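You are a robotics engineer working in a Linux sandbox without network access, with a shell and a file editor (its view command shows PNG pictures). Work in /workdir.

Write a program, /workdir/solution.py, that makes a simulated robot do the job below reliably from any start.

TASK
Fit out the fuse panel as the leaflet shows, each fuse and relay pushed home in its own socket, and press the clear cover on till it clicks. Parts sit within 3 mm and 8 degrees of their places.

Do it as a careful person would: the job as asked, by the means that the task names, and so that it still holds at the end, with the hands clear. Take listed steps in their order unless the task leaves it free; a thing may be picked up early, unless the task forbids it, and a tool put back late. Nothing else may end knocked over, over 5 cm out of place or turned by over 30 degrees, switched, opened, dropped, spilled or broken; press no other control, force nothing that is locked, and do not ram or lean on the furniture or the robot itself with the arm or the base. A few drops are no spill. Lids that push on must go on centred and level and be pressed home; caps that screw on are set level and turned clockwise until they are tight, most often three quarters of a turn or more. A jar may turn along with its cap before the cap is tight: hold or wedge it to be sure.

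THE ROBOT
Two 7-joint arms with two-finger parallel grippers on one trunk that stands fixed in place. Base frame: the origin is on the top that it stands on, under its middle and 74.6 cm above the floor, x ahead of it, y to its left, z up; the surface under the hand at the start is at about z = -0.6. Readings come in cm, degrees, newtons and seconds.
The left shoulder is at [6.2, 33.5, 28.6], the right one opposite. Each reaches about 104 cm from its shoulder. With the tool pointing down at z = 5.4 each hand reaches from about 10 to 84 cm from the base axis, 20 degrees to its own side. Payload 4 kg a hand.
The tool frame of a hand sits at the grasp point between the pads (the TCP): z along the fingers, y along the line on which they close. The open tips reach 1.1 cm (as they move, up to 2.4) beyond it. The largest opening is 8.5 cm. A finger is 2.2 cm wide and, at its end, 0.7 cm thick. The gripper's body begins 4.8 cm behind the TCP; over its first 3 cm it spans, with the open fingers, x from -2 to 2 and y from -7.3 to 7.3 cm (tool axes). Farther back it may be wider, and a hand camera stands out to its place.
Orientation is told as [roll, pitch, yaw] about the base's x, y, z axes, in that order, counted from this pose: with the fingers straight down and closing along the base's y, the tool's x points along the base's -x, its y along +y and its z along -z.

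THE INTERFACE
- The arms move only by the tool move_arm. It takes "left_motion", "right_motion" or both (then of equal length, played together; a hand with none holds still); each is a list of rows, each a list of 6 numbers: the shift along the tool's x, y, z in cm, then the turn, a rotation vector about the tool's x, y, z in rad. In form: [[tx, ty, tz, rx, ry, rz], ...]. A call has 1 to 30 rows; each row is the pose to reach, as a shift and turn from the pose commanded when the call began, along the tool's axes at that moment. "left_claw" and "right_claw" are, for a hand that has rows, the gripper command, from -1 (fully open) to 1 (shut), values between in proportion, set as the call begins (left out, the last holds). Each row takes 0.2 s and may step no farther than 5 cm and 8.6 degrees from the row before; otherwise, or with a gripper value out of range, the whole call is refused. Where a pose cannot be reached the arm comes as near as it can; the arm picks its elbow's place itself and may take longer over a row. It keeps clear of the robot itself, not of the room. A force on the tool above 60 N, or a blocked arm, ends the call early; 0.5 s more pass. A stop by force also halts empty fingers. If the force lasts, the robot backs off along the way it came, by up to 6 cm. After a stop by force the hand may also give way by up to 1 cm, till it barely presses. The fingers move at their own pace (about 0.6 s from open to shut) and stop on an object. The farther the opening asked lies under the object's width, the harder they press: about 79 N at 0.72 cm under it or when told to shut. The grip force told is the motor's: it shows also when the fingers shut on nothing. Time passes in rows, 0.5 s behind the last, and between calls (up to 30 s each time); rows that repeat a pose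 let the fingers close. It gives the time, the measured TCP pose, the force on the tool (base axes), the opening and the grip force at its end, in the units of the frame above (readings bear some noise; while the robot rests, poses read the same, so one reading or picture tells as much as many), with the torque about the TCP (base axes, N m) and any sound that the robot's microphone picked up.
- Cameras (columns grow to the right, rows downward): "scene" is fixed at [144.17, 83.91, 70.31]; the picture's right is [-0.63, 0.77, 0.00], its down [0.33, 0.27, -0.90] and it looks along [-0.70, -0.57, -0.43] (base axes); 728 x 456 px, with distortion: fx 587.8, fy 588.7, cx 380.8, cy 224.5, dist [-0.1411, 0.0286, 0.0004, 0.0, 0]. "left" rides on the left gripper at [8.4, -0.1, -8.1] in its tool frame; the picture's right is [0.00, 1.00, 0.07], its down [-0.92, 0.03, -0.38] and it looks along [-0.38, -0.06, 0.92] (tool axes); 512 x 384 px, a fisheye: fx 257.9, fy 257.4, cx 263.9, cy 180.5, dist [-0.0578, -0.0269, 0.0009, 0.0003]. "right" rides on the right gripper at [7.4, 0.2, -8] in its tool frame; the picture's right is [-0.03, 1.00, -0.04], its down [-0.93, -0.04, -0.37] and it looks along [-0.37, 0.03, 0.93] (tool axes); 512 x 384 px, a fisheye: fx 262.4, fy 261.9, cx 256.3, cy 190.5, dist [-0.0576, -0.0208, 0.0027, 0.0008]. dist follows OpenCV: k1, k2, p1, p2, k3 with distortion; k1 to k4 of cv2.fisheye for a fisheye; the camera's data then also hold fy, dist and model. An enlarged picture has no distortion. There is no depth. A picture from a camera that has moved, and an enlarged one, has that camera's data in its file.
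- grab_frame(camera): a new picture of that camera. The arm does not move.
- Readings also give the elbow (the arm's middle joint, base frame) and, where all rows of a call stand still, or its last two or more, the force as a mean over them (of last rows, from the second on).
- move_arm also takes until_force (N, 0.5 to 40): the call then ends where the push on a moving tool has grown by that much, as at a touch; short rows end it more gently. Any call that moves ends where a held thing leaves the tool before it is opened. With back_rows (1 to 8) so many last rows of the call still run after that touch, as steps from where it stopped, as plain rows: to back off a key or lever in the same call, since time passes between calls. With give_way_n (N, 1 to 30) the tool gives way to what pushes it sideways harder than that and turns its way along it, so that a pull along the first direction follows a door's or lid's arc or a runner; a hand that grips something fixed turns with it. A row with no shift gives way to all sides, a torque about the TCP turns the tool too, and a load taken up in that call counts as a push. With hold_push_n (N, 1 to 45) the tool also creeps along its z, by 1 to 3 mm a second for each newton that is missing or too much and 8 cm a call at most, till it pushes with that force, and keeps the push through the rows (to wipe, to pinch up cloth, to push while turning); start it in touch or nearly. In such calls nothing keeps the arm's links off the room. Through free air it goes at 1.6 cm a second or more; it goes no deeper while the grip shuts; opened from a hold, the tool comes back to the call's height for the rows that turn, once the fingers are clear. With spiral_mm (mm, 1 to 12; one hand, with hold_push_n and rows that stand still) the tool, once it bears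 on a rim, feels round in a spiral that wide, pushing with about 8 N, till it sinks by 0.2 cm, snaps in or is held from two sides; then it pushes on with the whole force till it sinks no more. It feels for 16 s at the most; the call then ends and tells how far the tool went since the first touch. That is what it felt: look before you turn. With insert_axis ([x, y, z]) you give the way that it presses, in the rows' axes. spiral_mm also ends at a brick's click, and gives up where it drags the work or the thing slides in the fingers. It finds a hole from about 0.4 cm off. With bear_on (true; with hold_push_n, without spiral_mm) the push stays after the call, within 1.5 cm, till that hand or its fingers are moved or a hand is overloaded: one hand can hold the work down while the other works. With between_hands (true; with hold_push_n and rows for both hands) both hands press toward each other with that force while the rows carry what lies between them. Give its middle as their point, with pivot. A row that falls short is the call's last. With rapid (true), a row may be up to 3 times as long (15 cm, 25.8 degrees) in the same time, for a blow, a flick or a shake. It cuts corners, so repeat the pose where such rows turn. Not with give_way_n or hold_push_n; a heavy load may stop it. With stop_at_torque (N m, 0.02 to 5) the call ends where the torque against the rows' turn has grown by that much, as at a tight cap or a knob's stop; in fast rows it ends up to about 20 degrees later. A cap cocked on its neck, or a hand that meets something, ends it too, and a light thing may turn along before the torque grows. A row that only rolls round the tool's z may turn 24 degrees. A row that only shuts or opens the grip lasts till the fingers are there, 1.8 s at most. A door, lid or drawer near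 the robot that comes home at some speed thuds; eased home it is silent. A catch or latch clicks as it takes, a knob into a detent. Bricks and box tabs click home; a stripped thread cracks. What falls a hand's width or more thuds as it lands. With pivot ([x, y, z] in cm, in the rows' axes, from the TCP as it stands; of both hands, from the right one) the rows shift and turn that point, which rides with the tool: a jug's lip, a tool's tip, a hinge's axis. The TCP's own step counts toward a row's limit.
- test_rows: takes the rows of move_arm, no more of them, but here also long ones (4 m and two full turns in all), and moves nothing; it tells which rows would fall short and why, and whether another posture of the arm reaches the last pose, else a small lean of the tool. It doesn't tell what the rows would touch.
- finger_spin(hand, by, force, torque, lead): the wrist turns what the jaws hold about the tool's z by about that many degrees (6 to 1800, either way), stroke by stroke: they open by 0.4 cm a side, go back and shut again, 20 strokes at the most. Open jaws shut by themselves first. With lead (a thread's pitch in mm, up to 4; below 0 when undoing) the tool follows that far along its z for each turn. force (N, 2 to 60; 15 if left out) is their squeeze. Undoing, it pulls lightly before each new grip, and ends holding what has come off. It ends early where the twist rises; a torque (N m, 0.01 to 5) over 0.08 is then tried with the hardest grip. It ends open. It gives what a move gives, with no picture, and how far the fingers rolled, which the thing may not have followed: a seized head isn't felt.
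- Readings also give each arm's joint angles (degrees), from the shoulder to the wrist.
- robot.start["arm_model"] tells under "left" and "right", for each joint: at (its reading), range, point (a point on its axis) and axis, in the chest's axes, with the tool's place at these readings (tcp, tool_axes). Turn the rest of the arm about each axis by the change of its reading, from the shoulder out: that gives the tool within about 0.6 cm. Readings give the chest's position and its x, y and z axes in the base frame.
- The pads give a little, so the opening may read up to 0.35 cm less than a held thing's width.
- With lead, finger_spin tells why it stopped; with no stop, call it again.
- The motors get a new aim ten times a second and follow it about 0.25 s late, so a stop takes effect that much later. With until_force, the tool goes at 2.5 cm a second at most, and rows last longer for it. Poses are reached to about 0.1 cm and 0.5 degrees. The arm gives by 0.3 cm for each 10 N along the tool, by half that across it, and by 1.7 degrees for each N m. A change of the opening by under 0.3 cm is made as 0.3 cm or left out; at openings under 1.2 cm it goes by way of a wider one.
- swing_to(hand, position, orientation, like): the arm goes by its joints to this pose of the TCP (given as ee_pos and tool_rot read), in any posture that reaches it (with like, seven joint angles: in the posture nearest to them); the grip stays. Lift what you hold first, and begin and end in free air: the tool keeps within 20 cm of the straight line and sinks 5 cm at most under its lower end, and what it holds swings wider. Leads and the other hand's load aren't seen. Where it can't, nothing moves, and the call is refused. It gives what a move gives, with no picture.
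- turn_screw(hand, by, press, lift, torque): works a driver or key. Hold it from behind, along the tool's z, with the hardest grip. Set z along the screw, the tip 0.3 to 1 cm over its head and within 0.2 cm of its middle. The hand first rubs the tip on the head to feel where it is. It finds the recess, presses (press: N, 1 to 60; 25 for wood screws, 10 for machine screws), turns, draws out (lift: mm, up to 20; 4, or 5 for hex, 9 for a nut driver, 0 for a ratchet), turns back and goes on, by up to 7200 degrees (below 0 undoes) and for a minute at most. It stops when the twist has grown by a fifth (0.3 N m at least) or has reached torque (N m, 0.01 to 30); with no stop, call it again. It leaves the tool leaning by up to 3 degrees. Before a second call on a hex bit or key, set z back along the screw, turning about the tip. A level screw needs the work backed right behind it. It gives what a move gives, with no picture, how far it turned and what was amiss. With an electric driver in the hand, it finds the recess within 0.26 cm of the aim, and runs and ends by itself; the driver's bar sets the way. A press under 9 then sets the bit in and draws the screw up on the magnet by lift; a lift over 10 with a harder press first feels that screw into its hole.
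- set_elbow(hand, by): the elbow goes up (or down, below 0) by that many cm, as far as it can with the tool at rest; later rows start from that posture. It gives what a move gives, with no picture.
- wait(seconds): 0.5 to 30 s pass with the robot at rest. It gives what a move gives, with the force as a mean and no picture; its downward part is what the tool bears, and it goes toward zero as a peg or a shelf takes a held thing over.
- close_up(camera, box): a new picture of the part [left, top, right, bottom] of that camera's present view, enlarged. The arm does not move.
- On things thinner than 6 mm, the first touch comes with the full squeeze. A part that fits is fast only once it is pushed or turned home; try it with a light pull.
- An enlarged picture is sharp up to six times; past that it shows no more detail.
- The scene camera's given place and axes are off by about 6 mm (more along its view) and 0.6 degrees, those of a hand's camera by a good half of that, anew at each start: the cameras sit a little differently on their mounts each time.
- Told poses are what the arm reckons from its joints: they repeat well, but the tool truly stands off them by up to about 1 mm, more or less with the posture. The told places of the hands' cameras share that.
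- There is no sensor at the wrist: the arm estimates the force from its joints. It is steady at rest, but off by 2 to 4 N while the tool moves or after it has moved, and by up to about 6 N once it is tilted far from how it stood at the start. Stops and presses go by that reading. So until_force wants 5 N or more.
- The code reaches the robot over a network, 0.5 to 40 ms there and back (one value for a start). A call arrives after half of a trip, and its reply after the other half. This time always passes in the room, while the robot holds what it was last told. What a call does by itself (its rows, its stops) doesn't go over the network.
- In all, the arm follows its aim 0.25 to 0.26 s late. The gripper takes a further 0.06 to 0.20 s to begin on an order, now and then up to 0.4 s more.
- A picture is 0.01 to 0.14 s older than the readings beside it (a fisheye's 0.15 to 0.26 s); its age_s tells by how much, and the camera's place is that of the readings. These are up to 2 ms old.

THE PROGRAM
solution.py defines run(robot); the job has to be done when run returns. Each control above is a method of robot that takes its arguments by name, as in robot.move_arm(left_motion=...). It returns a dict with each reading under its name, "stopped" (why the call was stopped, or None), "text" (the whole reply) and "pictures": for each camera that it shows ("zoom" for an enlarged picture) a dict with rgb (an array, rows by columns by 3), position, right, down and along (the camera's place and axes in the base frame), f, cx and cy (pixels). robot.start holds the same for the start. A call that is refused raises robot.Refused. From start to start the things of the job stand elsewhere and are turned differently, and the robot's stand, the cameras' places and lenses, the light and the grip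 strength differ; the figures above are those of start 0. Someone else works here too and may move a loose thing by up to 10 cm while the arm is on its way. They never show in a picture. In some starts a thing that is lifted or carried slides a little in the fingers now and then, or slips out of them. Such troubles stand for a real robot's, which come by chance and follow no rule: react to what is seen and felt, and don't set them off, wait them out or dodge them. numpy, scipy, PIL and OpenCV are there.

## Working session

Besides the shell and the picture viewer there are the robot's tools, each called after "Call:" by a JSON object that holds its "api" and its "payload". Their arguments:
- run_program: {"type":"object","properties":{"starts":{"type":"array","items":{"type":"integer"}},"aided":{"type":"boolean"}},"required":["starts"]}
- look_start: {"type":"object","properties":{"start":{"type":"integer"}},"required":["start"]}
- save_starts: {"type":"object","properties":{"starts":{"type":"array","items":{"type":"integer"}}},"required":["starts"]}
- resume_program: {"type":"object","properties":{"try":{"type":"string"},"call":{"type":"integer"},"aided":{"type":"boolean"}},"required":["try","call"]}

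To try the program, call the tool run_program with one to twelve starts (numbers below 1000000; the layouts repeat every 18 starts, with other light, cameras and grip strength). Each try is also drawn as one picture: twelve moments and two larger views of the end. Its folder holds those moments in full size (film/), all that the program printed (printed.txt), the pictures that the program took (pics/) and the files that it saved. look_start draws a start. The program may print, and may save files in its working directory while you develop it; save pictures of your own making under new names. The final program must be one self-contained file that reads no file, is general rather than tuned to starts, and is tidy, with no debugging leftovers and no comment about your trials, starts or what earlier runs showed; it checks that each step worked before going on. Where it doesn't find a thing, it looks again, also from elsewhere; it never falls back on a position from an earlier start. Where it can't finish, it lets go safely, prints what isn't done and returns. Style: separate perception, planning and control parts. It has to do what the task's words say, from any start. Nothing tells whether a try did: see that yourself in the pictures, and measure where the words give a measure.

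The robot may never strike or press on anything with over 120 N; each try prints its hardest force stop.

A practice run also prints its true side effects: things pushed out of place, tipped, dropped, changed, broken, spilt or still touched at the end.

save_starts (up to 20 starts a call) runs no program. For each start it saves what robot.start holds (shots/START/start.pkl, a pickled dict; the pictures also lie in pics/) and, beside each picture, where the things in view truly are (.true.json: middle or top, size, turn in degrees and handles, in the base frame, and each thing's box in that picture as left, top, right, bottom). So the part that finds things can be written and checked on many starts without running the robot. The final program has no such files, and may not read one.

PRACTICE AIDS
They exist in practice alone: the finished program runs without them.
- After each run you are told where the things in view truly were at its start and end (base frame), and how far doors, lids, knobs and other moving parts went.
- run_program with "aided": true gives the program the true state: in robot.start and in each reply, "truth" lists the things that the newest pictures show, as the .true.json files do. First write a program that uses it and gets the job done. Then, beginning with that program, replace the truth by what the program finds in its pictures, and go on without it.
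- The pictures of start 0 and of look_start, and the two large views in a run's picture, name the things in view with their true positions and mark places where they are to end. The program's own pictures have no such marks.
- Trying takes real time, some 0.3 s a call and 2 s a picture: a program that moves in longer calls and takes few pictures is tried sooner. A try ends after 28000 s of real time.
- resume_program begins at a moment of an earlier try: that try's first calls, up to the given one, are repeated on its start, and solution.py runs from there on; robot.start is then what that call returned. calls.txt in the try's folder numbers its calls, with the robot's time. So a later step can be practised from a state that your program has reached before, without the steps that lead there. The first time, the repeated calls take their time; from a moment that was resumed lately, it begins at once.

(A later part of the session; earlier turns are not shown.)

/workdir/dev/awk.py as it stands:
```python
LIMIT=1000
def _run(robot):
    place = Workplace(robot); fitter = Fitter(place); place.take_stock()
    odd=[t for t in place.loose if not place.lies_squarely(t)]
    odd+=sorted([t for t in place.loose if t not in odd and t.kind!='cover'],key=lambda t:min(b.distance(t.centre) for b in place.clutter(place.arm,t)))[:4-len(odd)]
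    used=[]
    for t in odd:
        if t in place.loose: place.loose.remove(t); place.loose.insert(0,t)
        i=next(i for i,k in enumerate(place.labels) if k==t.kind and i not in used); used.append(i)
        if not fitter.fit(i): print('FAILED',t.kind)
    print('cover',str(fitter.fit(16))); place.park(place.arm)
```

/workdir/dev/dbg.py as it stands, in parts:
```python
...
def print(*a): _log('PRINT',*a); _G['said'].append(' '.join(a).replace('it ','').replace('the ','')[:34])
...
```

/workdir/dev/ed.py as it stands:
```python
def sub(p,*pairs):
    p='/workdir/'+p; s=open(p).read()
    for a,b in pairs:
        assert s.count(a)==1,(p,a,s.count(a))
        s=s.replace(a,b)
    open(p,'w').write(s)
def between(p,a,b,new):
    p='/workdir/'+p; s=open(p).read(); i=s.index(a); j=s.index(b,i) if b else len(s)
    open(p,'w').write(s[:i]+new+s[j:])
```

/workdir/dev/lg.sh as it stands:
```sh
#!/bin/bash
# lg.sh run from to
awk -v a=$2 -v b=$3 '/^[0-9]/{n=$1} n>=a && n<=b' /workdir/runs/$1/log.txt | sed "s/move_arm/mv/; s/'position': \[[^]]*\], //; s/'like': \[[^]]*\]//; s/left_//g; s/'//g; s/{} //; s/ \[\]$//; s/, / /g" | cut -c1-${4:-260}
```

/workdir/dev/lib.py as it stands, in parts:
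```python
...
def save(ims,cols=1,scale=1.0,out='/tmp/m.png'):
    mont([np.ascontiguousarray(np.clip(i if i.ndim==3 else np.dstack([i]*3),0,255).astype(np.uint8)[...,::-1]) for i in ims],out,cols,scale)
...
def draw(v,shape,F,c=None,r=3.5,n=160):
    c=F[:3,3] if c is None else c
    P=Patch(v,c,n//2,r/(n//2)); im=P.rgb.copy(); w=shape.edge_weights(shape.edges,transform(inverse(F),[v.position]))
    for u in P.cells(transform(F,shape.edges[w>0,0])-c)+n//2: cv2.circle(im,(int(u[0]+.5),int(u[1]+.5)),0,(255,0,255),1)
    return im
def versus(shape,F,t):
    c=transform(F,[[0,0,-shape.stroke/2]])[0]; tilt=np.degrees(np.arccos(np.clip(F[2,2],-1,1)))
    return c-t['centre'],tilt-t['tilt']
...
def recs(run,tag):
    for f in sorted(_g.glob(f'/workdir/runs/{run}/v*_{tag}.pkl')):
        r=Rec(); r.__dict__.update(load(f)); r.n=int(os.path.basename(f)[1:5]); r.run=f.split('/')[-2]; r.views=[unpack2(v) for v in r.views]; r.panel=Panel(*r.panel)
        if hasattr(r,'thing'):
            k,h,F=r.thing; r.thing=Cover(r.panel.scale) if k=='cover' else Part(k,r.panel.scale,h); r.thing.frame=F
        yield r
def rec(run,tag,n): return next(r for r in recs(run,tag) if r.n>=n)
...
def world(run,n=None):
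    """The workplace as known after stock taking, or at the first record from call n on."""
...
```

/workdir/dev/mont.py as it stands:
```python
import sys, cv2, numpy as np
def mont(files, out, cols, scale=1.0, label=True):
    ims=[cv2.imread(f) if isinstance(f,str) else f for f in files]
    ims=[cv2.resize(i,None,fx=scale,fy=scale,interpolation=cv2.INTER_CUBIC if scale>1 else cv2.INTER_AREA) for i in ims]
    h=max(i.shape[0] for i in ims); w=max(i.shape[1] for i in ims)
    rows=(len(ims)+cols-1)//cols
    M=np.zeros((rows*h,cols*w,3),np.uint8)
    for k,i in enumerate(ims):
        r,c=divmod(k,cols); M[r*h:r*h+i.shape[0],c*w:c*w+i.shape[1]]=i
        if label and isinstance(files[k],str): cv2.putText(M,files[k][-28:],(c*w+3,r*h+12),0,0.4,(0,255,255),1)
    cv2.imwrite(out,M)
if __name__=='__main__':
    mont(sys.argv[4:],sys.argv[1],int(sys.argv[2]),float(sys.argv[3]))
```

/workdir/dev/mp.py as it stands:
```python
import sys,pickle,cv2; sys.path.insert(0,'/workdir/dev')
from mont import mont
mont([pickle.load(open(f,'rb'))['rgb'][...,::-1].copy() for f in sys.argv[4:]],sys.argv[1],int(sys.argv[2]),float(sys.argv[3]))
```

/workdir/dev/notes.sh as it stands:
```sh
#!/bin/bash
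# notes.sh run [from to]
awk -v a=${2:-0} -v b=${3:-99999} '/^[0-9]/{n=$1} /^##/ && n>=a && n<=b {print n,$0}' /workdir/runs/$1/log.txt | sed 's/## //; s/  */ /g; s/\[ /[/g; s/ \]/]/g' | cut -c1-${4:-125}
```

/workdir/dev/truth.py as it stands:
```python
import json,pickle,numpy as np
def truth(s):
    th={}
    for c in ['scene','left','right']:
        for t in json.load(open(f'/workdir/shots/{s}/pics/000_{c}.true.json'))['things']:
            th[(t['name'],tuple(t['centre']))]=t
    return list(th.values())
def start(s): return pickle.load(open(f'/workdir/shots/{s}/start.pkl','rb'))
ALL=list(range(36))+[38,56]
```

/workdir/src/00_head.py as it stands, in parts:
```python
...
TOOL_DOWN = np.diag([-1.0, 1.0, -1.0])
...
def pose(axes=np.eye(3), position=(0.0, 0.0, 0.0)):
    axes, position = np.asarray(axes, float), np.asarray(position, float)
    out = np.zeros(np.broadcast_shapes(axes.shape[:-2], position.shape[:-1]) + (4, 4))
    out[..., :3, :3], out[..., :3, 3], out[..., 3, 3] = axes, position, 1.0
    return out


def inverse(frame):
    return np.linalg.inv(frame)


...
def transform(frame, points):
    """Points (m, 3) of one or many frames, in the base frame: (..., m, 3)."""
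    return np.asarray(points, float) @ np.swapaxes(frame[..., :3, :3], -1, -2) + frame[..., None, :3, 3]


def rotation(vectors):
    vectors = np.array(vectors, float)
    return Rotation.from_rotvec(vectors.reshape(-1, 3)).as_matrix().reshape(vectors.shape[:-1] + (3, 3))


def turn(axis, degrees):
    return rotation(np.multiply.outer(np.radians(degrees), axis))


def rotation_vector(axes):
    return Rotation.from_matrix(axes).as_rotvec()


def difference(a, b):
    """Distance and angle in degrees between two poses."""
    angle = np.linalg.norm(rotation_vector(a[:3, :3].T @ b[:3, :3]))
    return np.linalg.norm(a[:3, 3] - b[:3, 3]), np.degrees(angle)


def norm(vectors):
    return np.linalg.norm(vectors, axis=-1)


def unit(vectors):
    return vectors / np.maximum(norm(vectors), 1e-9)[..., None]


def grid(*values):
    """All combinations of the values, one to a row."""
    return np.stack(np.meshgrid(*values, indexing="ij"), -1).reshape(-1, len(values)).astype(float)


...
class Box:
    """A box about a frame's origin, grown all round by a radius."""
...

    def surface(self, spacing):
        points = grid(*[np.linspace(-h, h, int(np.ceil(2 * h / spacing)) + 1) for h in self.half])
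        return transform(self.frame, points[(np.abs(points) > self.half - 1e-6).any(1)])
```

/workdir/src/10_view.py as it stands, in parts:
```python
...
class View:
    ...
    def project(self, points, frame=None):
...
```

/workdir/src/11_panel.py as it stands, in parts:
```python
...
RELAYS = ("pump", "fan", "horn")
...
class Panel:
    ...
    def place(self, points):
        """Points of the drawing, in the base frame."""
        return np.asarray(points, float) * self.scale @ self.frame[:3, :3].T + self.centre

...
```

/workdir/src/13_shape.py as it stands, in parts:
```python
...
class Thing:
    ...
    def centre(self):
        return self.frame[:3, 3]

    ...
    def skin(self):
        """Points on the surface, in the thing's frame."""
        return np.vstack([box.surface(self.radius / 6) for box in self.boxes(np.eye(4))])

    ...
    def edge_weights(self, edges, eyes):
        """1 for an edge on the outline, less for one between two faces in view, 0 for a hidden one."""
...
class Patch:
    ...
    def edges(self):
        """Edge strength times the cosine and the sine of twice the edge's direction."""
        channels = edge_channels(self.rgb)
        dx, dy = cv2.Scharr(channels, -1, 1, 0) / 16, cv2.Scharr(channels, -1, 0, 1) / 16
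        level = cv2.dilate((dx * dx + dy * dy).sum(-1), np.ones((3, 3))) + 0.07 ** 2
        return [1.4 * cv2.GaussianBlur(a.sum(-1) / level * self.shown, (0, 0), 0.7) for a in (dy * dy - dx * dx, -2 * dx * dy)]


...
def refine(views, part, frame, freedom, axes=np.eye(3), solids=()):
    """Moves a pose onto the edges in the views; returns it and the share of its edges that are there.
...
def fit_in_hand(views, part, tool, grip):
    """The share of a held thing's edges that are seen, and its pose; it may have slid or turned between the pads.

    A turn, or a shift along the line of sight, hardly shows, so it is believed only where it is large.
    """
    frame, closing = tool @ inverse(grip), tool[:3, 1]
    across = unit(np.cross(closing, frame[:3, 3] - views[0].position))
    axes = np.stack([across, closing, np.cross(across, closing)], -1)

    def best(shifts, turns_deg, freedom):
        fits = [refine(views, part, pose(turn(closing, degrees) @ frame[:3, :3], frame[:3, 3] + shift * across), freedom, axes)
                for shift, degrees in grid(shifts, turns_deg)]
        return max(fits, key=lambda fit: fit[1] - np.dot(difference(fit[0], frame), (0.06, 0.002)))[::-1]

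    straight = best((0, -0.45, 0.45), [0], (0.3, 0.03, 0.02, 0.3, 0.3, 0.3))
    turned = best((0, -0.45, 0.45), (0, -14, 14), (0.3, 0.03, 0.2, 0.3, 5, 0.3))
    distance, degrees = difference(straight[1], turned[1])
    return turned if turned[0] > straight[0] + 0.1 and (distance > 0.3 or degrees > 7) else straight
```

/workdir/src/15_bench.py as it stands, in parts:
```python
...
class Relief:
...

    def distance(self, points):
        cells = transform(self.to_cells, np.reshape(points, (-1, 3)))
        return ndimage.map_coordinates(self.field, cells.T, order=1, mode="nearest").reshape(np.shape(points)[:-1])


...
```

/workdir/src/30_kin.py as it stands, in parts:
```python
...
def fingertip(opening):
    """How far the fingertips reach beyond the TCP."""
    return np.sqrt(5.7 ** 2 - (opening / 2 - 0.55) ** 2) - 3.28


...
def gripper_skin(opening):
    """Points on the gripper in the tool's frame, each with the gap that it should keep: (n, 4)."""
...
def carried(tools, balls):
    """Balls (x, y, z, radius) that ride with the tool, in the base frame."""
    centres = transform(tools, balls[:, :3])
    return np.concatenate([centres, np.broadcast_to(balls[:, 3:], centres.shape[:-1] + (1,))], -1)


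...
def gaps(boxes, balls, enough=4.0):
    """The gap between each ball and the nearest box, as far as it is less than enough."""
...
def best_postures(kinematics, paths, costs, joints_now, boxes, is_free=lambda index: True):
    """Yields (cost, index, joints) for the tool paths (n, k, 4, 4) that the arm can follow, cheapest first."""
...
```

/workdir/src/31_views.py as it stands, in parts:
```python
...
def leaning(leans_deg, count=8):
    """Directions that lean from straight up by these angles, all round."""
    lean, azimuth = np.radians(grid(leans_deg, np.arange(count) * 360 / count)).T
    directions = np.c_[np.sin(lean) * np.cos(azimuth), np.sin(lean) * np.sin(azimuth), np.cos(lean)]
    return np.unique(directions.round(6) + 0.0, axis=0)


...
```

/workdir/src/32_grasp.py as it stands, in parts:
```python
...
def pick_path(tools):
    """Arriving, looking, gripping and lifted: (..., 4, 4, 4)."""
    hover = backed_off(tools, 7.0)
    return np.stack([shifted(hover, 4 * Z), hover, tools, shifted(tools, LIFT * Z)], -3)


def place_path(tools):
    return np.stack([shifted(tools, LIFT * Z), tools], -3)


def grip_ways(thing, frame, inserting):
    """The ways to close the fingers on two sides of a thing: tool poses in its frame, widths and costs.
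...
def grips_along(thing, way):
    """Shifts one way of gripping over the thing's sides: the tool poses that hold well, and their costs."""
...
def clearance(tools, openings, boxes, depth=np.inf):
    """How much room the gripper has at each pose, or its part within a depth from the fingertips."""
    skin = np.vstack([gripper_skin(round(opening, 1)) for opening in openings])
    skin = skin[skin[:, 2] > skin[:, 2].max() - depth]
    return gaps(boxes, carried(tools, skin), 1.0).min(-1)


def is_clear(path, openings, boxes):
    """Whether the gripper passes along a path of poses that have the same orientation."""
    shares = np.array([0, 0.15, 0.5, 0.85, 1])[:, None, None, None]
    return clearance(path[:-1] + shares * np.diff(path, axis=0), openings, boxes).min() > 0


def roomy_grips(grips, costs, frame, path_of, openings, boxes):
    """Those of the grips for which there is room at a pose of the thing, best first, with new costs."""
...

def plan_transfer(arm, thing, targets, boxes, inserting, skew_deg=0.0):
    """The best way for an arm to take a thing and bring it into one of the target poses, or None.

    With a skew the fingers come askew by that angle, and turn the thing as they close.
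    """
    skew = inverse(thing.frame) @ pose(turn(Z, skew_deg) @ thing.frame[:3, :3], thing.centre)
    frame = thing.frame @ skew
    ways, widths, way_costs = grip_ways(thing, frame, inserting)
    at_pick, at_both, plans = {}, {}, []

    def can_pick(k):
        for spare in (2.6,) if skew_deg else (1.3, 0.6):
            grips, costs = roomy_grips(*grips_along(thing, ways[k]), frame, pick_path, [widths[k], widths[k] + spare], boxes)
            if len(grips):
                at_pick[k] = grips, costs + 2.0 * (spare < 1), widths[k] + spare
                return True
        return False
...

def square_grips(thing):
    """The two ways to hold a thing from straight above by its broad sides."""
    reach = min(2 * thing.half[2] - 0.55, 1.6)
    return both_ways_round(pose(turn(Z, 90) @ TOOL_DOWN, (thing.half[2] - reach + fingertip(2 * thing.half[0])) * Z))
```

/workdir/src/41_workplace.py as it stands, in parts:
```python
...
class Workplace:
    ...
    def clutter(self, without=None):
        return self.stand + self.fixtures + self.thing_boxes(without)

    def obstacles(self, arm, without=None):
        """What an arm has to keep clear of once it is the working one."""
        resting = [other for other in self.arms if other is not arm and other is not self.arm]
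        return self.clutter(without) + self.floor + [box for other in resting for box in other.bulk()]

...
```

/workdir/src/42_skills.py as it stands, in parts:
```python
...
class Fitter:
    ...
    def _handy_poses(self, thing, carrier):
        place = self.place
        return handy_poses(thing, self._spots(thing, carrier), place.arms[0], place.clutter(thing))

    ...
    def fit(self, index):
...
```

```bash
cd /workdir && dev/lg.sh 015_start20 233 239 200; dev/lg.sh 015_start20 297 302 200; dev/lg.sh 015_start20 153 157 230; cat > dev/t41.py <<'E'
from lib import *
ims=[]
for n in (218,239,302):
    r=rec('015_start20','hand',n); ims+=[draw(r.views[0],r.thing,r.F,n=300)]
    print((inverse(r.ref)@r.tool).round(2))
save(ims,3)
E
cd dev; python t41.py
```

```text
233 t=477.4 swing_to left -> [55.64 2.41 11.1] [0.0 44.8 -132.7] F[0.5 -0.5 -0.9] op 4.03 0.1 q[54 54 1 76 -133 -69 54]
234 t=478.9 mv left {claw: 0.05} -> [55.7 2.4 7.05] [-0.1 44.8 -132.7] F[-0.3 1.6 -0.7] op 4.0 0.1 q[54 58 1 76 -131 -66 51]
## look pump q0.72 dtip[-0.   -0.   -0.01] rot[-0.6  0.  -0. ] vs pump d[ 0.04 -0.04 -0.  ] tilt 90/90
236 t=479.9 mv left -> [57.31 4.27 4.62] [0.0 44.8 -133.1] F[-0.5 -0.9 -1.0] op 4.0 0.1 q[52 60 3 78 -130 -61 50]
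237 t=481.9 mv left {until_force: 10} -> [58.99 6.12 2.16] [-0.1 44.8 -133.2] F[-0.3 0.8 -0.2] op 4.0 0.0 q[50 62 4 78 -129 -58 49]
238 t=482.8 mv left {claw: 1.0} -> [58.99 6.04 2.17] [0.0 44.8 -133.2] F[-0.6 0.3 0.1] op 2.72 28.9 q[50 62 4 78 -129 -58 49]
239 t=484.7 mv left -> [58.95 6.06 11.15] [0.0 44.8 -133.2] F[-0.5 -0.4 -1.9] op 2.72 29.1 q[50 53 2 78 -131 -64 57]
## hand pump q0.85 dtip[ 0.02  0.   -0.26] rot[  0.2 -13.7  -0. ] vs pump d[ 0.41 -0.    0.12] tilt 104/90
## PRINT pump: it cannot be brought there as it is held
297 t=587.3 mv left {claw: 0.05} -> [57.25 1.06 5.75] [0.2 55.0 -115.6] F[0.5 0.9 -1.7] op 4.0 0.0 q[53 75 -3 45 -131 -93 49]
## look pump q0.70 dtip[-0.   -0.   -0.02] rot[-0.6  0.  -0. ] vs pump d[ 0.04 -0.03 -0.  ] tilt 90/90
299 t=588.4 mv left -> [58.42 3.68 3.82] [0.4 55.1 -115.9] F[0.1 0.1 -0.5] op 4.0 0.1 q[51 75 -3 50 -130 -88 47]
300 t=590.3 mv left {until_force: 10} -> [59.69 6.27 1.73] [0.3 55.1 -116.0] F[1.0 -0.1 -0.1] op 4.0 0.1 q[48 76 -2 54 -128 -85 45]
301 t=591.7 mv left {claw: 1.0} -> [59.73 6.19 1.75] [0.3 55.1 -116.0] F[-1.3 0.0 -0.4] op 2.72 28.5 q[48 76 -2 53 -128 -85 45]
302 t=593.6 mv left -> [59.72 6.26 10.73] [0.3 55.1 -116.0] F[1.2 0.7 -2.2] op 2.72 29.0 q[48 67 -2 56 -129 -89 50]
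## hand pump q0.74 dtip[-0.01 -0.03  0.05] rot[-0.3 -0.   0.1] vs pump d[-0.03  0.01 -0.08] tilt 90/90
REFUSED swing_to it found no way there; nothing moved {hand: left orientation: [-0.4 -35.0 38.3] }
153 t=308.5 swing_to left -> [67.2 27.03 12.68] [1.1 -28.4 -87.5] F[-1.8 0.4 1.5] op 1.76 0.0 q[-9 52 -1 67 -31 67 -71]
154 t=310.0 mv left {claw: 0.05} -> [67.18 27.05 8.7] [1.1 -28.4 -88.0] F[-1.3 0.1 1.7] op 4.03 0.2 q[-9 55 -1 68 -31 63 -68]
## look horn q0.64 dtip[ 0.    0.   -0.01] rot[0.3 0.  0.2] vs horn d[-0.06  0.05  0.05] tilt 69/68
156 t=311.0 mv left -> [67.31 25.39 5.55] [0.9 -28.9 -87.3] F[-0.6 -0.6 1.9] op 4.03 0.1 q[-8 57 -2 70 -32 59 -68]
157 t=312.8 mv left {until_force: 10} -> [67.43 24.53 4.14] [1.0 -28.9 -87.3] F[0.1 0.5 2.4] op 4.03 0.1 q[-7 58 -2 70 -33 57 -67] ["stopped in row 2 (left hand): the force on the tool changed by as much as was asked; the commande
## PRINT horn: the fingers did not close on it
[[ 0.71 -0.   -0.71  1.77]
 [ 0.   -1.    0.    0.  ]
 [-0.71  0.   -0.71  1.53]
 [ 0.    0.    0.    1.  ]]
[[ 0.71  0.   -0.71  1.91]
 [-0.   -1.   -0.    0.  ]
 [-0.71  0.   -0.71  1.63]
 [ 0.    0.    0.    1.  ]]
[[ 0.82 -0.   -0.57  1.49]
 [-0.   -1.   -0.    0.  ]
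 [-0.57 -0.   -0.82  1.15]
 [ 0.    0.    0.    1.  ]]
```

View /tmp/m.png

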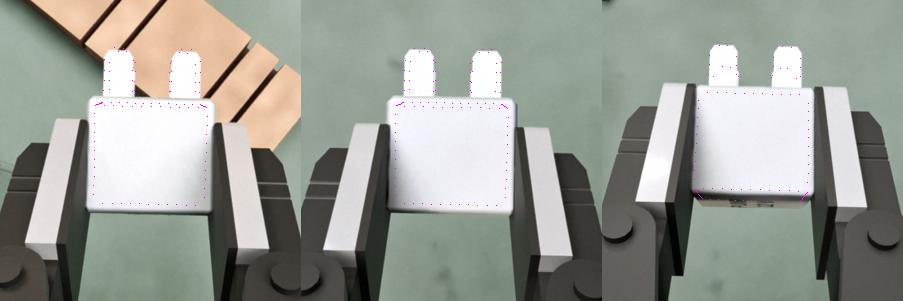

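```bash
cd /workdir/dev && cat > t42.py <<'E'
from lib import *
from mp import *
def both(views, part, tool, grip):
    frame, closing = tool @ inverse(grip), tool[:3, 1]
    across = unit(np.cross(closing, frame[:3, 3] - views[0].position))
    axes = np.stack([across, closing, np.cross(across, closing)], -1)
    def best(shifts, turns_deg, freedom):
        fits = [refine(views, part, pose(turn(closing, degrees) @ frame[:3, :3], frame[:3, 3] + shift * across), freedom, axes) for shift, degrees in grid(shifts, turns_deg)]
        return max(fits, key=lambda fit: fit[1] - np.dot(difference(fit[0], frame), (0.06, 0.002)))[::-1]
    return best((0, -0.45, 0.45), [0], (0.3, 0.03, 0.02, 0.3, 0.3, 0.3)), best((0, -0.45, 0.45), (0, -14, 14), (0.3, 0.03, 0.2, 0.3, 5, 0.3))
N=0
for r in recs('01[45]_*','hand'):
    s,t=both(r.views,r.thing,r.tool,inverse(r.ref)@r.tool); N+=1
    e=''; bad=False
    if r.thing.kind!='cover' and r.truth:
        T=min(r.truth,key=lambda t:norm(r.ref[:3,3]-t['centre'])); d,a=versus(r.thing,r.ref,T); e=f'true d{norm(d):.2f} a{a:.0f}'; bad=norm(d)>.2 or abs(a)>3
    if s[0]<.68 or t[0]-s[0]>.08 or bad or difference(s[1],r.ref)[0]>.15: print(r.run,r.n,r.thing.kind,'xyz'[abs((inverse(r.ref)@r.tool)[:3,1]).argmax()],f'straight {s[0]:.2f} {difference(s[1],r.ref)[0]:.2f} turned {t[0]:.2f} %.2f %.0f'%difference(t[1],r.ref),e)
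print(N)
E
python t42.py
```

```text
Traceback (most recent call last):
  File "/workdir/dev/t42.py", line 2, in <module>
    from mp import *
  File "/workdir/dev/mp.py", line 3, in <module>
    mont([pickle.load(open(f,'rb'))['rgb'][...,::-1].copy() for f in sys.argv[4:]],sys.argv[1],int(sys.argv[2]),float(sys.argv[3]))
                                                                                   ~~~~~~~~^^^
IndexError: list index out of range
```

```bash
cd /workdir/dev && sed -i '/from mp import/d' t42.py && python t42.py
```

```text
014_start0 109 pump y straight 0.72 0.05 turned 0.81 0.26 1 true d0.19 a-1
014_start0 305 fan y straight 0.74 0.05 turned 0.90 0.34 11 true d0.18 a2
014_start0 1429 horn y straight 0.72 0.11 turned 0.89 0.35 14 true d0.21 a15
014_start0 1432 horn y straight 0.86 0.02 turned 0.93 0.59 18 true d0.51 a-5
014_start0 1578 20 A y straight 0.87 0.02 turned 0.99 0.43 3 true d0.04 a-0
014_start0 1622 20 A y straight 0.85 0.03 turned 0.98 0.43 3 true d0.01 a-0
014_start0 1684 20 A y straight 0.78 0.01 turned 0.87 0.20 2 true d0.09 a0
014_start0 1738 20 A y straight 0.77 0.07 turned 0.86 0.26 1 true d0.16 a-0
014_start0 1807 20 A y straight 0.87 0.02 turned 0.98 0.43 4 true d0.01 a-0
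014_start0 1944 20 A y straight 0.76 0.02 turned 0.85 0.20 1 true d0.08 a0
014_start0 2038 20 A y straight 0.79 0.06 turned 0.89 0.23 3 true d0.15 a-0
014_start0 2227 20 A y straight 0.77 0.05 turned 0.87 0.22 1 true d0.07 a-0
014_start0 2243 30 A y straight 0.76 0.05 turned 0.87 0.33 1 true d0.15 a0
014_start0 2256 30 A y straight 0.84 0.04 turned 0.96 0.45 22 true d0.07 a0
014_start0 2261 30 A y straight 0.84 0.03 turned 0.95 0.32 2 true d0.08 a0
014_start0 2263 30 A y straight 0.99 0.02 turned 0.99 0.03 0 true d0.39 a-4
014_start0 2521 30 A y straight 0.83 0.09 turned 0.95 0.41 2 true d0.16 a0
014_start0 2535 30 A y straight 0.80 0.05 turned 0.90 0.62 14 true d0.09 a0
014_start0 2769 40 A y straight 0.80 0.06 turned 0.90 0.40 12 true d0.10 a-0
014_start0 2826 40 A y straight 0.90 0.03 turned 0.93 0.06 2 true d0.21 a-1
014_start0 3027 50 A y straight 0.80 0.03 turned 0.88 0.30 3 true d9.04 a1
014_start0 3046 50 A y straight 0.92 0.05 turned 0.89 0.09 0 true d13.42 a-16
014_start0 3049 50 A y straight 0.94 0.01 turned 0.95 0.02 1 true d3.73 a0
014_start0 3161 60 A y straight 0.88 0.04 turned 1.00 0.36 3 true d9.02 a-0
014_start0 3174 60 A y straight 0.88 0.05 turned 0.98 0.36 3 true d9.86 a-90
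014_start0 3187 60 A y straight 0.88 0.03 turned 0.99 0.36 3 true d9.88 a-90
014_start0 3200 60 A y straight 0.91 0.07 turned 0.97 0.27 2 true d9.76 a-90
014_start0 3213 60 A y straight 0.87 0.03 turned 0.99 0.31 3 true d9.80 a-90
014_start0 3226 60 A y straight 0.86 0.02 turned 0.98 0.34 3 true d9.82 a-90
014_start0 3239 60 A y straight 0.89 0.04 turned 0.97 0.30 2 true d9.90 a-90
014_start0 3252 60 A y straight 0.88 0.03 turned 0.96 0.30 2 true d9.81 a-90
014_start0 3265 60 A y straight 0.87 0.04 turned 0.98 0.40 3 true d9.82 a-90
014_start0 3278 60 A y straight 0.87 0.04 turned 0.95 0.37 3 true d9.84 a-90
014_start0 3291 60 A y straight 0.90 0.05 turned 0.98 0.34 3 true d9.78 a-90
014_start0 3304 60 A y straight 0.90 0.05 turned 0.99 0.32 3 true d9.76 a-90
014_start0 3317 60 A y straight 0.91 0.08 turned 0.97 0.25 3 true d9.75 a-90
014_start0 3330 60 A y straight 0.89 0.01 turned 0.97 0.30 3 true d9.76 a-90
014_start0 3344 60 A y straight 0.81 0.08 turned 0.96 0.49 14 true d9.87 a-90
014_start0 3358 60 A y straight 0.86 0.03 turned 0.97 0.45 21 true d9.05 a0
014_start0 3362 60 A y straight 0.89 0.02 turned 0.92 0.14 4 true d3.78 a0
014_start1 140 pump y straight 0.76 0.04 turned 0.76 0.11 2 true d0.22 a-0
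014_start1 144 pump y straight 0.79 0.06 turned 0.80 0.16 1 true d0.89 a-19
014_start1 595 pump y straight 0.76 0.04 turned 0.91 0.38 3 true d0.19 a0
014_start1 598 pump y straight 0.86 0.04 turned 0.88 0.13 0 true d0.36 a-3
014_start1 621 fan y straight 0.75 0.06 turned 0.73 0.12 0 true d0.28 a-0
014_start1 674 fan y straight 0.84 0.06 turned 0.83 0.10 1 true d0.22 a-0
014_start1 677 fan y straight 0.87 0.06 turned 0.84 0.20 1 true d0.23 a-1
014_start1 751 horn z straight 0.83 0.06 turned 0.84 0.06 1 true d0.22 a0
014_start1 766 horn y straight 0.85 0.06 turned 0.85 0.13 1 true d0.21 a0
014_start1 780 horn y straight 0.85 0.06 turned 0.86 0.12 1 true d0.23 a0
014_start1 794 horn y straight 0.86 0.05 turned 0.87 0.11 0 true d0.23 a0
014_start1 808 horn y straight 0.87 0.06 turned 0.86 0.09 0 true d0.22 a0
014_start1 822 horn y straight 0.83 0.05 turned 0.86 0.18 0 true d0.21 a0
014_start1 836 horn y straight 0.84 0.06 turned 0.82 0.16 1 true d0.23 a0
014_start1 850 horn y straight 0.82 0.07 turned 0.79 0.17 1 true d0.25 a0
014_start1 864 horn y straight 0.83 0.06 turned 0.83 0.18 0 true d0.30 a-0
014_start1 878 horn y straight 0.84 0.09 turned 0.82 0.18 1 true d0.27 a-0
014_start1 892 horn y straight 0.84 0.07 turned 0.83 0.16 0 true d0.25 a-0
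014_start1 906 horn y straight 0.84 0.07 turned 0.86 0.18 0 true d0.23 a0
014_start1 920 horn y straight 0.85 0.09 turned 0.83 0.17 0 true d0.25 a0
014_start1 934 horn y straight 0.85 0.07 turned 0.86 0.13 0 true d0.21 a0
014_start1 948 20 A y straight 0.86 0.01 turned 0.89 0.06 2 true d0.26 a0
014_start1 952 20 A y straight 0.92 0.10 turned 0.92 0.29 3 true d0.27 a0
014_start1 997 20 A y straight 0.86 0.07 turned 0.88 0.08 3 true d0.27 a0
014_start1 1000 20 A y straight 0.90 0.03 turned 0.91 0.13 2 true d0.22 a0
014_start1 1031 20 A y straight 0.89 0.04 turned 0.98 0.31 1 true d0.16 a1
014_start1 1045 20 A y straight 0.92 0.02 turned 0.91 0.06 3 true d0.25 a0
014_start1 1073 20 A y straight 0.91 0.05 turned 0.90 0.08 3 true d0.21 a0
014_start1 1087 20 A y straight 0.92 0.02 turned 0.93 0.05 3 true d0.20 a-0
014_start1 1143 20 A y straight 0.92 0.06 turned 0.91 0.08 3 true d0.25 a-0
014_start1 1213 20 A y straight 0.92 0.08 turned 0.92 0.10 3 true d0.24 a-0
014_start1 1240 30 A y straight 0.93 0.04 turned 0.93 0.06 3 true d0.24 a-0
014_start1 1255 30 A y straight 0.90 0.01 turned 0.98 0.20 4 true d0.13 a0
014_start1 1270 30 A y straight 0.87 0.07 turned 0.91 0.21 3 true d0.28 a0
014_start1 1319 30 A y straight 0.86 0.07 turned 0.91 0.21 4 true d0.28 a0
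014_start1 1323 30 A y straight 0.88 0.04 turned 0.84 0.27 2 true d0.25 a0
014_start1 1390 30 A y straight 0.91 0.06 turned 0.95 0.21 4 true d0.25 a0
014_start1 1415 40 A y straight 0.92 0.05 turned 0.89 0.12 1 true d0.23 a0
014_start1 1430 40 A y straight 0.89 0.09 turned 0.95 0.26 21 true d0.22 a-0
014_start1 1445 40 A y straight 0.94 0.05 turned 0.94 0.08 2 true d0.24 a0
014_start1 1449 40 A y straight 0.88 0.03 turned 0.89 0.20 1 true d0.20 a-1
014_start1 1480 40 A y straight 0.90 0.03 turned 0.90 0.07 3 true d0.27 a0
014_start1 1494 40 A y straight 0.91 0.07 turned 0.91 0.10 3 true d0.32 a-0
014_start1 1508 40 A y straight 0.90 0.03 turned 0.91 0.06 3 true d0.21 a-0
014_start1 1522 40 A y straight 0.91 0.05 turned 0.91 0.08 3 true d0.27 a0
014_start1 1536 40 A y straight 0.91 0.01 turned 0.91 0.07 3 true d0.27 a0
014_start1 1550 40 A y straight 0.90 0.01 turned 0.91 0.01 3 true d0.23 a0
014_start1 1564 40 A y straight 0.90 0.04 turned 0.90 0.08 3 true d0.23 a0
014_start1 1578 40 A y straight 0.90 0.08 turned 0.92 0.09 3 true d0.30 a0
014_start1 1592 40 A y straight 0.91 0.05 turned 0.91 0.08 3 true d0.28 a-0
014_start1 1606 40 A y straight 0.90 0.03 turned 0.90 0.06 3 true d0.22 a-0
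014_start1 1620 40 A y straight 0.90 0.02 turned 0.90 0.05 3 true d0.24 a0
014_start1 1634 40 A y straight 0.90 0.08 turned 0.92 0.08 3 true d0.29 a-0
014_start1 1648 40 A y straight 0.90 0.05 turned 0.91 0.08 3 true d0.26 a-0
014_start1 1662 40 A y straight 0.91 0.05 turned 0.91 0.07 3 true d0.28 a0
014_start1 1715 50 A y straight 0.90 0.04 turned 0.97 0.29 2 true d0.20 a-0
014_start1 1730 50 A y straight 0.89 0.07 turned 0.91 0.21 3 true d0.36 a0
014_start1 1733 50 A y straight 0.91 0.03 turned 0.92 0.20 3 true d0.22 a-1
014_start1 1770 60 A y straight 0.91 0.05 turned 0.92 0.21 3 true d0.22 a0
014_start1 1774 60 A y straight 0.89 0.01 turned 0.91 0.11 1 true d0.21 a0
014_start1 1809 60 A y straight 0.90 0.06 turned 0.92 0.22 4 true d0.29 a-0
015_start0 89 50 A y straight 0.76 0.03 turned 0.88 0.35 3 true d0.11 a2
015_start1 131 20 A y straight 0.84 0.07 turned 0.89 0.07 1 true d0.21 a-0
015_start10 164 30 A y straight 0.83 0.04 turned 0.95 0.24 2 true d0.15 a1
015_start10 207 30 A y straight 0.87 0.05 turned 0.98 0.35 1 true d0.05 a1
015_start10 225 30 A y straight 0.92 0.04 turned 0.93 0.25 1 true d0.20 a0
015_start10 261 20 A y straight 0.84 0.08 turned 0.95 0.29 6 true d0.20 a-5
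015_start10 264 20 A y straight 0.93 0.05 turned 0.94 0.05 3 true d0.15 a-5
015_start10 353 30 A y straight 0.91 0.02 turned 0.92 0.30 2 true d0.21 a0
015_start10 477 50 A y straight 0.88 0.03 turned 0.97 0.19 2 true d0.04 a-0
015_start14 143 20 A y straight 0.80 0.02 turned 0.93 0.33 0 true d0.12 a-0
015_start15 135 30 A y straight 0.79 0.09 turned 0.87 0.21 2 true d0.14 a0
015_start15 139 30 A y straight 0.85 0.03 turned 0.95 0.20 0 true d0.17 a0
015_start15 182 40 A y straight 0.77 0.05 turned 0.88 0.33 2 true d0.14 a-0
015_start16 111 fan z straight 0.75 0.03 turned 0.83 0.29 2 true d0.08 a0
015_start16 150 30 A y straight 0.84 0.04 turned 0.96 0.21 5 true d0.13 a8
015_start16 154 30 A y straight 0.75 0.07 turned 0.93 0.20 7 true d0.01 a-8
015_start17 120 30 A y straight 0.81 0.01 turned 0.95 0.31 1 true d0.09 a0
015_start17 124 30 A y straight 0.98 0.04 turned 0.98 0.18 3 true d0.28 a-1
015_start17 183 horn y straight 0.67 0.03 turned 0.81 0.70 17 true d0.10 a0
015_start17 189 horn y straight 0.69 0.02 turned 0.78 0.32 2 true d0.55 a-18
015_start17 224 horn y straight 0.71 0.01 turned 0.80 0.34 14 true d0.02 a1
015_start17 250 cover x straight 0.87 0.20 turned 0.88 0.21 0 
015_start17 254 cover x straight 0.85 0.67 turned 0.89 0.76 1 
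015_start20 219 pump y straight 0.72 0.03 turned 0.83 0.49 13 true d0.05 a0
015_start20 240 pump y straight 0.71 0.07 turned 0.85 0.62 14 true d0.10 a-0
015_start20 263 pump y straight 0.59 0.02 turned 0.83 0.51 11 true d0.09 a0
015_start20 283 pump y straight 0.63 0.02 turned 0.82 0.54 11 true d0.07 a0
015_start20 348 40 A y straight 0.80 0.36 turned 1.00 0.46 10 true d0.28 a-2
015_start20 371 cover x straight 0.96 0.23 turned 0.99 0.25 1 
015_start3 122 50 A y straight 0.91 0.05 turned 0.99 0.33 2 true d0.11 a0
015_start3 142 50 A y straight 0.87 0.02 turned 0.96 0.24 1 true d0.08 a0
015_start3 166 60 A y straight 0.73 0.09 turned 0.95 0.52 0 true d0.40 a0
015_start5 305 60 A y straight 0.95 0.04 turned 0.99 0.10 2 true d0.23 a0
015_start5 350 20 A y straight 0.92 0.05 turned 0.96 0.19 1 true d0.28 a0
015_start5 357 20 A y straight 0.95 0.03 turned 0.99 0.17 0 true d0.28 a0
015_start8 206 30 A y straight 0.89 0.03 turned 0.98 0.36 20 true d0.05 a0
015_start8 210 30 A y straight 0.88 0.06 turned 0.98 0.27 0 true d0.08 a0
015_start9 120 50 A y straight 0.73 0.02 turned 0.94 0.40 2 true d0.06 a0
015_start9 172 20 A y straight 0.90 0.02 turned 0.91 0.09 2 true d0.15 a3
015_start9 176 20 A y straight 0.82 0.03 turned 0.97 0.44 3 true d0.12 a-4
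015_start9 243 30 A z straight 0.66 0.38 turned 0.73 0.46 13 true d0.24 a2
015_start9 260 30 A y straight 0.85 0.03 turned 0.94 0.18 2 true d0.13 a0
015_start9 264 30 A y straight 0.85 0.08 turned 0.99 0.58 16 true d0.06 a0
340
```

```bash
cd /workdir/dev && cat > t41.py <<'E'
from lib import *
ims=[]
for run,n in (('015_start17',250),('015_start17',254)):
    r=rec(run,'hand',n)
    for v in r.views:
        im=v.rgb.copy()
        for F,c in ((r.ref,(255,0,0)),(r.F,(0,255,255))):
            w=r.thing.edge_weights(r.thing.edges,transform(inverse(F),[v.position]))
            for u in v.project(transform(F,r.thing.edges[w>0,0])):
                if abs(u).max()<3000: cv2.circle(im,(int(u[0]),int(u[1])),2,c,-1)
        ims.append(cv2.resize(im,(400,400)))
save(ims,4)
E
python t41.py; ./notes.sh 015_start17 240 270;  ./notes.sh 015_start20 360 390
```

```text
240 plan cover [72.7 19.2 3.7] left insert x tilt 0 skew 0 cost 3
242 look cover q0.68 dtip[0. -0.42 -0.] rot[-0. 0.1 0.3] 
248 hand cover q0.86 dtip[0. -0.25 0.08] rot[-0.8 -0.1 -0.] 
252 hand cover q0.81 dtip[0.03 0.39 -0.48] rot[-0.9 -0.1 0.4] 
257 push 16 cover 9 [0.06 -0.19 -0.46] 0.56 
264 push 16 cover 44 [0.06 0. -0.6] 0.56 heard: snap
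266 PRINT cover True
361 plan cover [44.9 8.7 3.7] left insert x tilt 0 skew 0 cost 4
363 look cover q0.61 dtip[-0.01 -0.29 -0.] rot[-0.1 -0. 0.1] 
369 hand cover q0.95 dtip[0.03 0.26 -0.09] rot[0.6 -0.1 -0.1] 
373 hand cover q0.99 dtip[-0.01 0.04 0.03] rot[0.1 -0.1 -0.] 
377 push 16 cover 9 [-0.01 0.05 -0.73] 0.59 
384 push 16 cover 44 [0.01 -0.03 -0.71] 0.59 heard: snap
386 PRINT cover True
```

View /tmp/m.png

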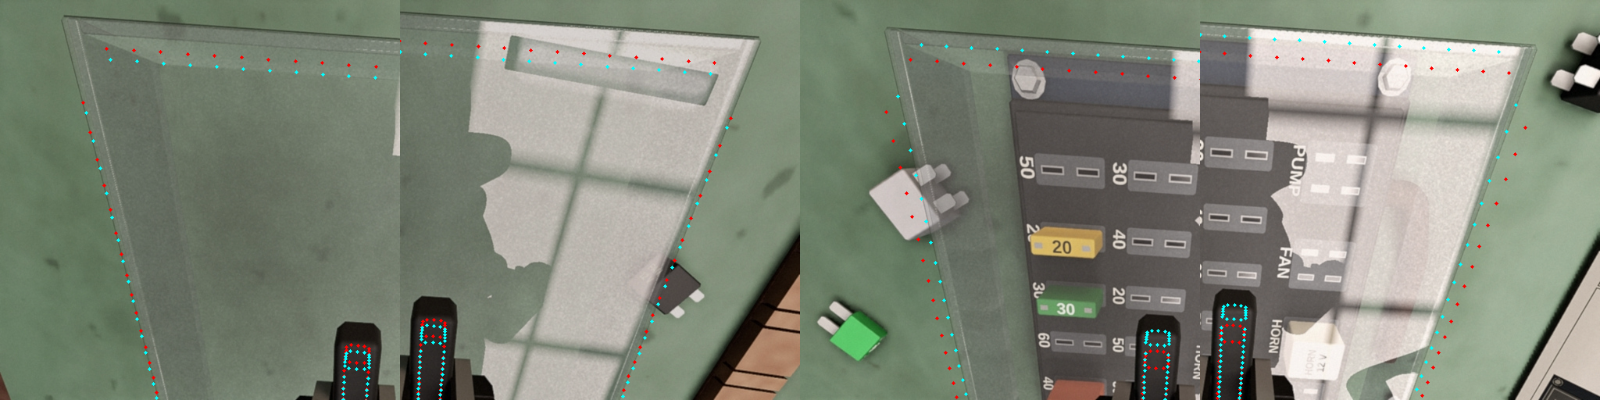

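```bash
cd /workdir/dev && cat > e.py <<'E'
from ed import *
sub('dev/awk.py',('place.clutter(place.arm,t)','place.clutter(t)'))
sub('src/13_shape.py',
('''    A turn, or a shift along the line of sight, hardly shows, so it is believed only where it is large.
''','''    A turn, or a shift along the line of sight, hardly shows, so it is believed only where nothing else fits.
'''),
('''    straight = best((0, -0.45, 0.45), [0], (0.3, 0.03, 0.02, 0.3, 0.3, 0.3))
    turned = best((0, -0.45, 0.45), (0, -14, 14), (0.3, 0.03, 0.2, 0.3, 5, 0.3))
    distance, degrees = difference(straight[1], turned[1])
    return turned if turned[0] > straight[0] + 0.1 and (distance > 0.3 or degrees > 7) else straight
''','''    shifts = [0] if part.kind == "cover" else [0, -0.45, 0.45]
    straight = best(shifts, [0], (0.3, 0.03, 0.02, 0.3, 0.3, 0.3))
    return straight if straight[0] > 0.5 else best(shifts, (0, -14, 14), (0.3, 0.03, 0.2, 0.3, 5, 0.3))
'''))
sub('src/00_head.py',('''    def surface(self, spacing):''','''    def grown(self, margin):
        return Box(self.frame, self.half, self.radius + margin)

    def surface(self, spacing):'''))
sub('src/15_bench.py',('''    def distance(self, points):
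        cells''','''    def grown(self, margin):
        """The relief is generous as it is."""
        return self

    def distance(self, points):
        cells'''))
sub('src/32_grasp.py',
('''def plan_transfer(arm, thing, targets, boxes, inserting, skew_deg=0.0):
    """The best way for an arm to take a thing and bring it into one of the target poses, or None.

    With a skew the fingers come askew by that angle, and turn the thing as they close.
    """
    skew = inverse(thing.frame) @ pose(turn(Z, skew_deg) @ thing.frame[:3, :3], thing.centre)
    frame = thing.frame @ skew
    ways, widths, way_costs = grip_ways(thing, frame, inserting)
''','''def skews(thing):
    """The turns, in a thing's frame, that fingers which come askew can give it as they close."""
    up = thing.frame[2, :3]
    turns = list(turn(up, [15, -15, 28, -28]))
    if thing.kind in RELAYS:
        turns += [turn(axis, degrees) for degrees in (12, -12, 18, -18) for axis in np.eye(3) if abs(axis @ up) < 0.7]
    return pose(turns)


def plan_transfer(arm, thing, targets, boxes, inserting, shunned, skew=np.eye(4)):
    """The best way for an arm to take a thing and bring it into one of the target poses, or None.

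    It keeps away from the shunned tool poses if it can.
    """
    frame = thing.frame @ skew
    ways, widths, way_costs = grip_ways(thing, frame, inserting)
    for tool in shunned:
        way_costs += [15 * np.exp(-norm(np.divide(difference(frame @ way, tool), (5, 15))) ** 2) for way in ways]
'''))
between('src/32_grasp.py','def square_grips',None,'''def press_poses(thing):
    """Tool poses, in a thing's frame, in which the shut fingertips rest on the middle of its top; and their costs."""
    sides = leaning((0, 8, 15, 22))
    leans = np.arccos(sides[:, 2])
    axes = (rotation(unit(np.cross(Z, sides)) * leans[:, None])[:, None] @ turn(Z, [90, -90, 0, 180]) @ TOOL_DOWN).reshape(-1, 3, 3)
    corners = grid((-1.1, 1.1), (-0.68, 0.68), [fingertip(0)]) @ np.swapaxes(axes, 1, 2)
    lowest = corners[..., 2:] < corners[..., 2:].min(1, keepdims=True) + 1e-3
    touches = (corners * lowest).sum(1) / lowest.sum(1)
    costs = (0.8 * np.degrees(leans)[:, None] + [0, 0, 3, 3]).ravel() + 4 / lowest.sum(1).ravel()
    return pose(axes, thing.half[2] * Z - touches), costs
''')
E
python e.py; cat > t37.py <<'E'
from lib import *
for run,c in (('015_start15',(78.4,-31.2)),):
    w=world(run); t=min(w.loose,key=lambda t:norm(t.centre[:2]-c)); f=Fitter(w)
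    for arm in w.arms:
      boxes=w.obstacles(arm,t); t0=time.time(); H=f._handy_poses(t,arm); o=[f'{time.time()-t0:.1f}']
      for sk in skews(t):
        F=t.frame@sk; t0=time.time()
        ways,widths,wc=grip_ways(t,F,False)
        nreach=len(list(best_postures(arm.kinematics,pick_path(F@ways),wc,None,[]))); nfree=len(list(best_postures(arm.kinematics,pick_path(F@ways),wc,None,boxes)))
        b=plan_transfer(arm,t,H,boxes,False,[],sk)
        o.append(f'{np.degrees(rotation_vector(sk[:3,:3])).round()}:{nreach}/{nfree}/{b and round(b.cost)}({time.time()-t0:.0f}s)')
      print('  ',arm.side,*o)
E
python t37.py
```

```text
Traceback (most recent call last):
  File "/workdir/dev/t37.py", line 10, in <module>
    b=plan_transfer(arm,t,H,boxes,False,[],sk)
  File "/workdir/src/32_grasp.py", line 130, in plan_transfer
    for pick_cost, k, joints in itertools.islice(picks, 25):
                                ~~~~~~~~~~~~~~~~^^^^^^^^^^^
  File "/workdir/src/30_kin.py", line 167, in best_postures
    elif is_free(index):
         ~~~~~~~^^^^^^^
  File "/workdir/src/32_grasp.py", line 118, in can_pick
    for spare in (2.6,) if skew_deg else (1.3, 0.6):
                           ^^^^^^^^
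NameError: name 'skew_deg' is not defined
```

```bash
cd /workdir/dev && cat > e.py <<'E'
from ed import *
sub('src/32_grasp.py',
('''        for spare in (2.6,) if skew_deg else (1.3, 0.6):
            grips, costs = roomy_grips(*grips_along(thing, ways[k]), frame, pick_path, [widths[k], widths[k] + spare], boxes)
            if len(grips):
                at_pick[k] = grips, costs + 2.0 * (spare < 1), widths[k] + spare
''','''        span = widths[k] if thing.kind == "cover" else np.ptp(thing.skin() @ (skew @ ways[k])[:3, 1])
        all_grips = grips_along(thing, ways[k])
        for spare in (1.3, 0.6):
            grips, costs = roomy_grips(*all_grips, frame, pick_path, [widths[k], span + spare], boxes)
            if len(grips):
                at_pick[k] = grips, costs + 2.0 * (spare < 1), span + spare
'''))
E
python e.py; python t37.py
```

```text
   left 0.2 [15.  0. -0.]:0/0/None(0s) [-15.  -0.   0.]:2/0/None(1s) [28.  0. -0.]:3/3/None(1s) [-28.  -0.   0.]:4/0/None(1s) [ 0. 12.  0.]:0/0/None(0s) [ 0.  0. 12.]:0/0/None(0s) [  0. -12.   0.]:0/0/None(0s) [  0.   0. -12.]:0/0/None(0s) [ 0. 18.  0.]:0/0/None(0s) [ 0.  0. 18.]:0/0/None(0s) [  0. -18.   0.]:0/0/None(0s) [  0.   0. -18.]:0/0/None(0s)
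   right 0.1 [15.  0. -0.]:34/14/None(9s) [-15.  -0.   0.]:38/0/None(11s) [28.  0. -0.]:40/20/None(12s) [-28.  -0.   0.]:40/0/None(11s) [ 0. 12.  0.]:20/0/None(5s) [ 0.  0. 12.]:20/0/None(5s) [  0. -12.   0.]:20/2/None(5s) [  0.   0. -12.]:54/11/None(15s) [ 0. 18.  0.]:20/0/None(4s) [ 0.  0. 18.]:20/0/None(5s) [  0. -18.   0.]:20/6/None(5s) [  0.   0. -18.]:57/12/None(14s)
```

```bash
cd /workdir/dev && cat > t40.py <<'E'
from lib import *
w=world('015_start15'); t=min(w.loose,key=lambda t:norm(t.centre[:2]-(78.4,-31.2))); f=Fitter(w); arm=w.arms[1]; boxes=w.obstacles(arm,t); H=f._handy_poses(t,arm)
for sk in ((0,-12,0),(0,-18,0),(0,0,-12)):
    F=t.frame@pose(rotation(np.radians(sk))); ways,widths,wc=grip_ways(t,F,False)
    for cost,k,j in itertools.islice(best_postures(arm.kinematics,pick_path(F@ways),wc,None,boxes),4):
        g,c=grips_along(t,ways[k]); ops=[widths[k],widths[k]+1.1]
        cl=clearance(F@g,ops,boxes); b=cl.argmax(); skin=np.vstack([gripper_skin(round(o,1)) for o in ops]); G=gaps(boxes,carried(F@g[b],skin))
        print(sk,'xyz'[abs(ways[k][:3,1]).argmax()],(F@ways[k])[:3,2].round(2),(F@ways[k])[:3,0].round(1),round(cl.max(),2),(cl>0).sum(),len(g),skin[G.argmin()].round(1),is_clear(pick_path(F@g[b]),ops,boxes),sum(is_clear(place_path(h@g[b]),[widths[k]],boxes) for h in H[:6]))
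E
python t40.py
```

```text
(0, -12, 0) z [ 0.08 -0.21 -0.97] [ 1.  -0.   0.1] -0.18 0 422 [-1.1 -2.4  2.3  0.1] False 4
(0, -12, 0) z [ 0.08 -0.21 -0.97] [-1.   0.  -0.1] -1.0 0 422 [ 6.6 -1.9 -8.6  0.7] False 4
(0, -18, 0) z [ 0.16 -0.31 -0.94] [1.  0.  0.2] -0.62 0 437 [-5.2  1.7 -8.3  0.6] False 4
(0, -18, 0) z [ 0.16 -0.31 -0.94] [-1.  -0.  -0.2] -1.0 0 437 [ 6.6 -1.9 -8.6  0.7] False 4
(0, -18, 0) z [ 0.25 -0.31 -0.92] [1.  0.  0.2] -0.9 0 478 [-5.2  1.7 -8.3  0.6] False 4
(0, -18, 0) z [ 0.25 -0.31 -0.92] [-1.  -0.  -0.2] -1.0 0 478 [ 6.6 -1.9 -8.6  0.7] False 4
(0, 0, -12) y [ 0.17 -0.43 -0.89] [-0.1 -0.9  0.4] -0.77 0 758 [10.2  1.9 -9.7  0.7] False 0
(0, 0, -12) y [ 0.17 -0.43 -0.89] [ 0.1  0.9 -0.4] -0.6 0 758 [-1.4 -4.4 -2.9  0.3] False 4
(0, 0, -12) y [ 0.16 -0.51 -0.85] [ 0.1  0.9 -0.5] -0.6 0 784 [-1.4 -4.4 -2.9  0.3] False 4
(0, 0, -12) y [ 0.16 -0.51 -0.85] [-0.1 -0.9  0.5] -0.65 0 784 [10.2  1.9 -8.6  0.7] False 0
```

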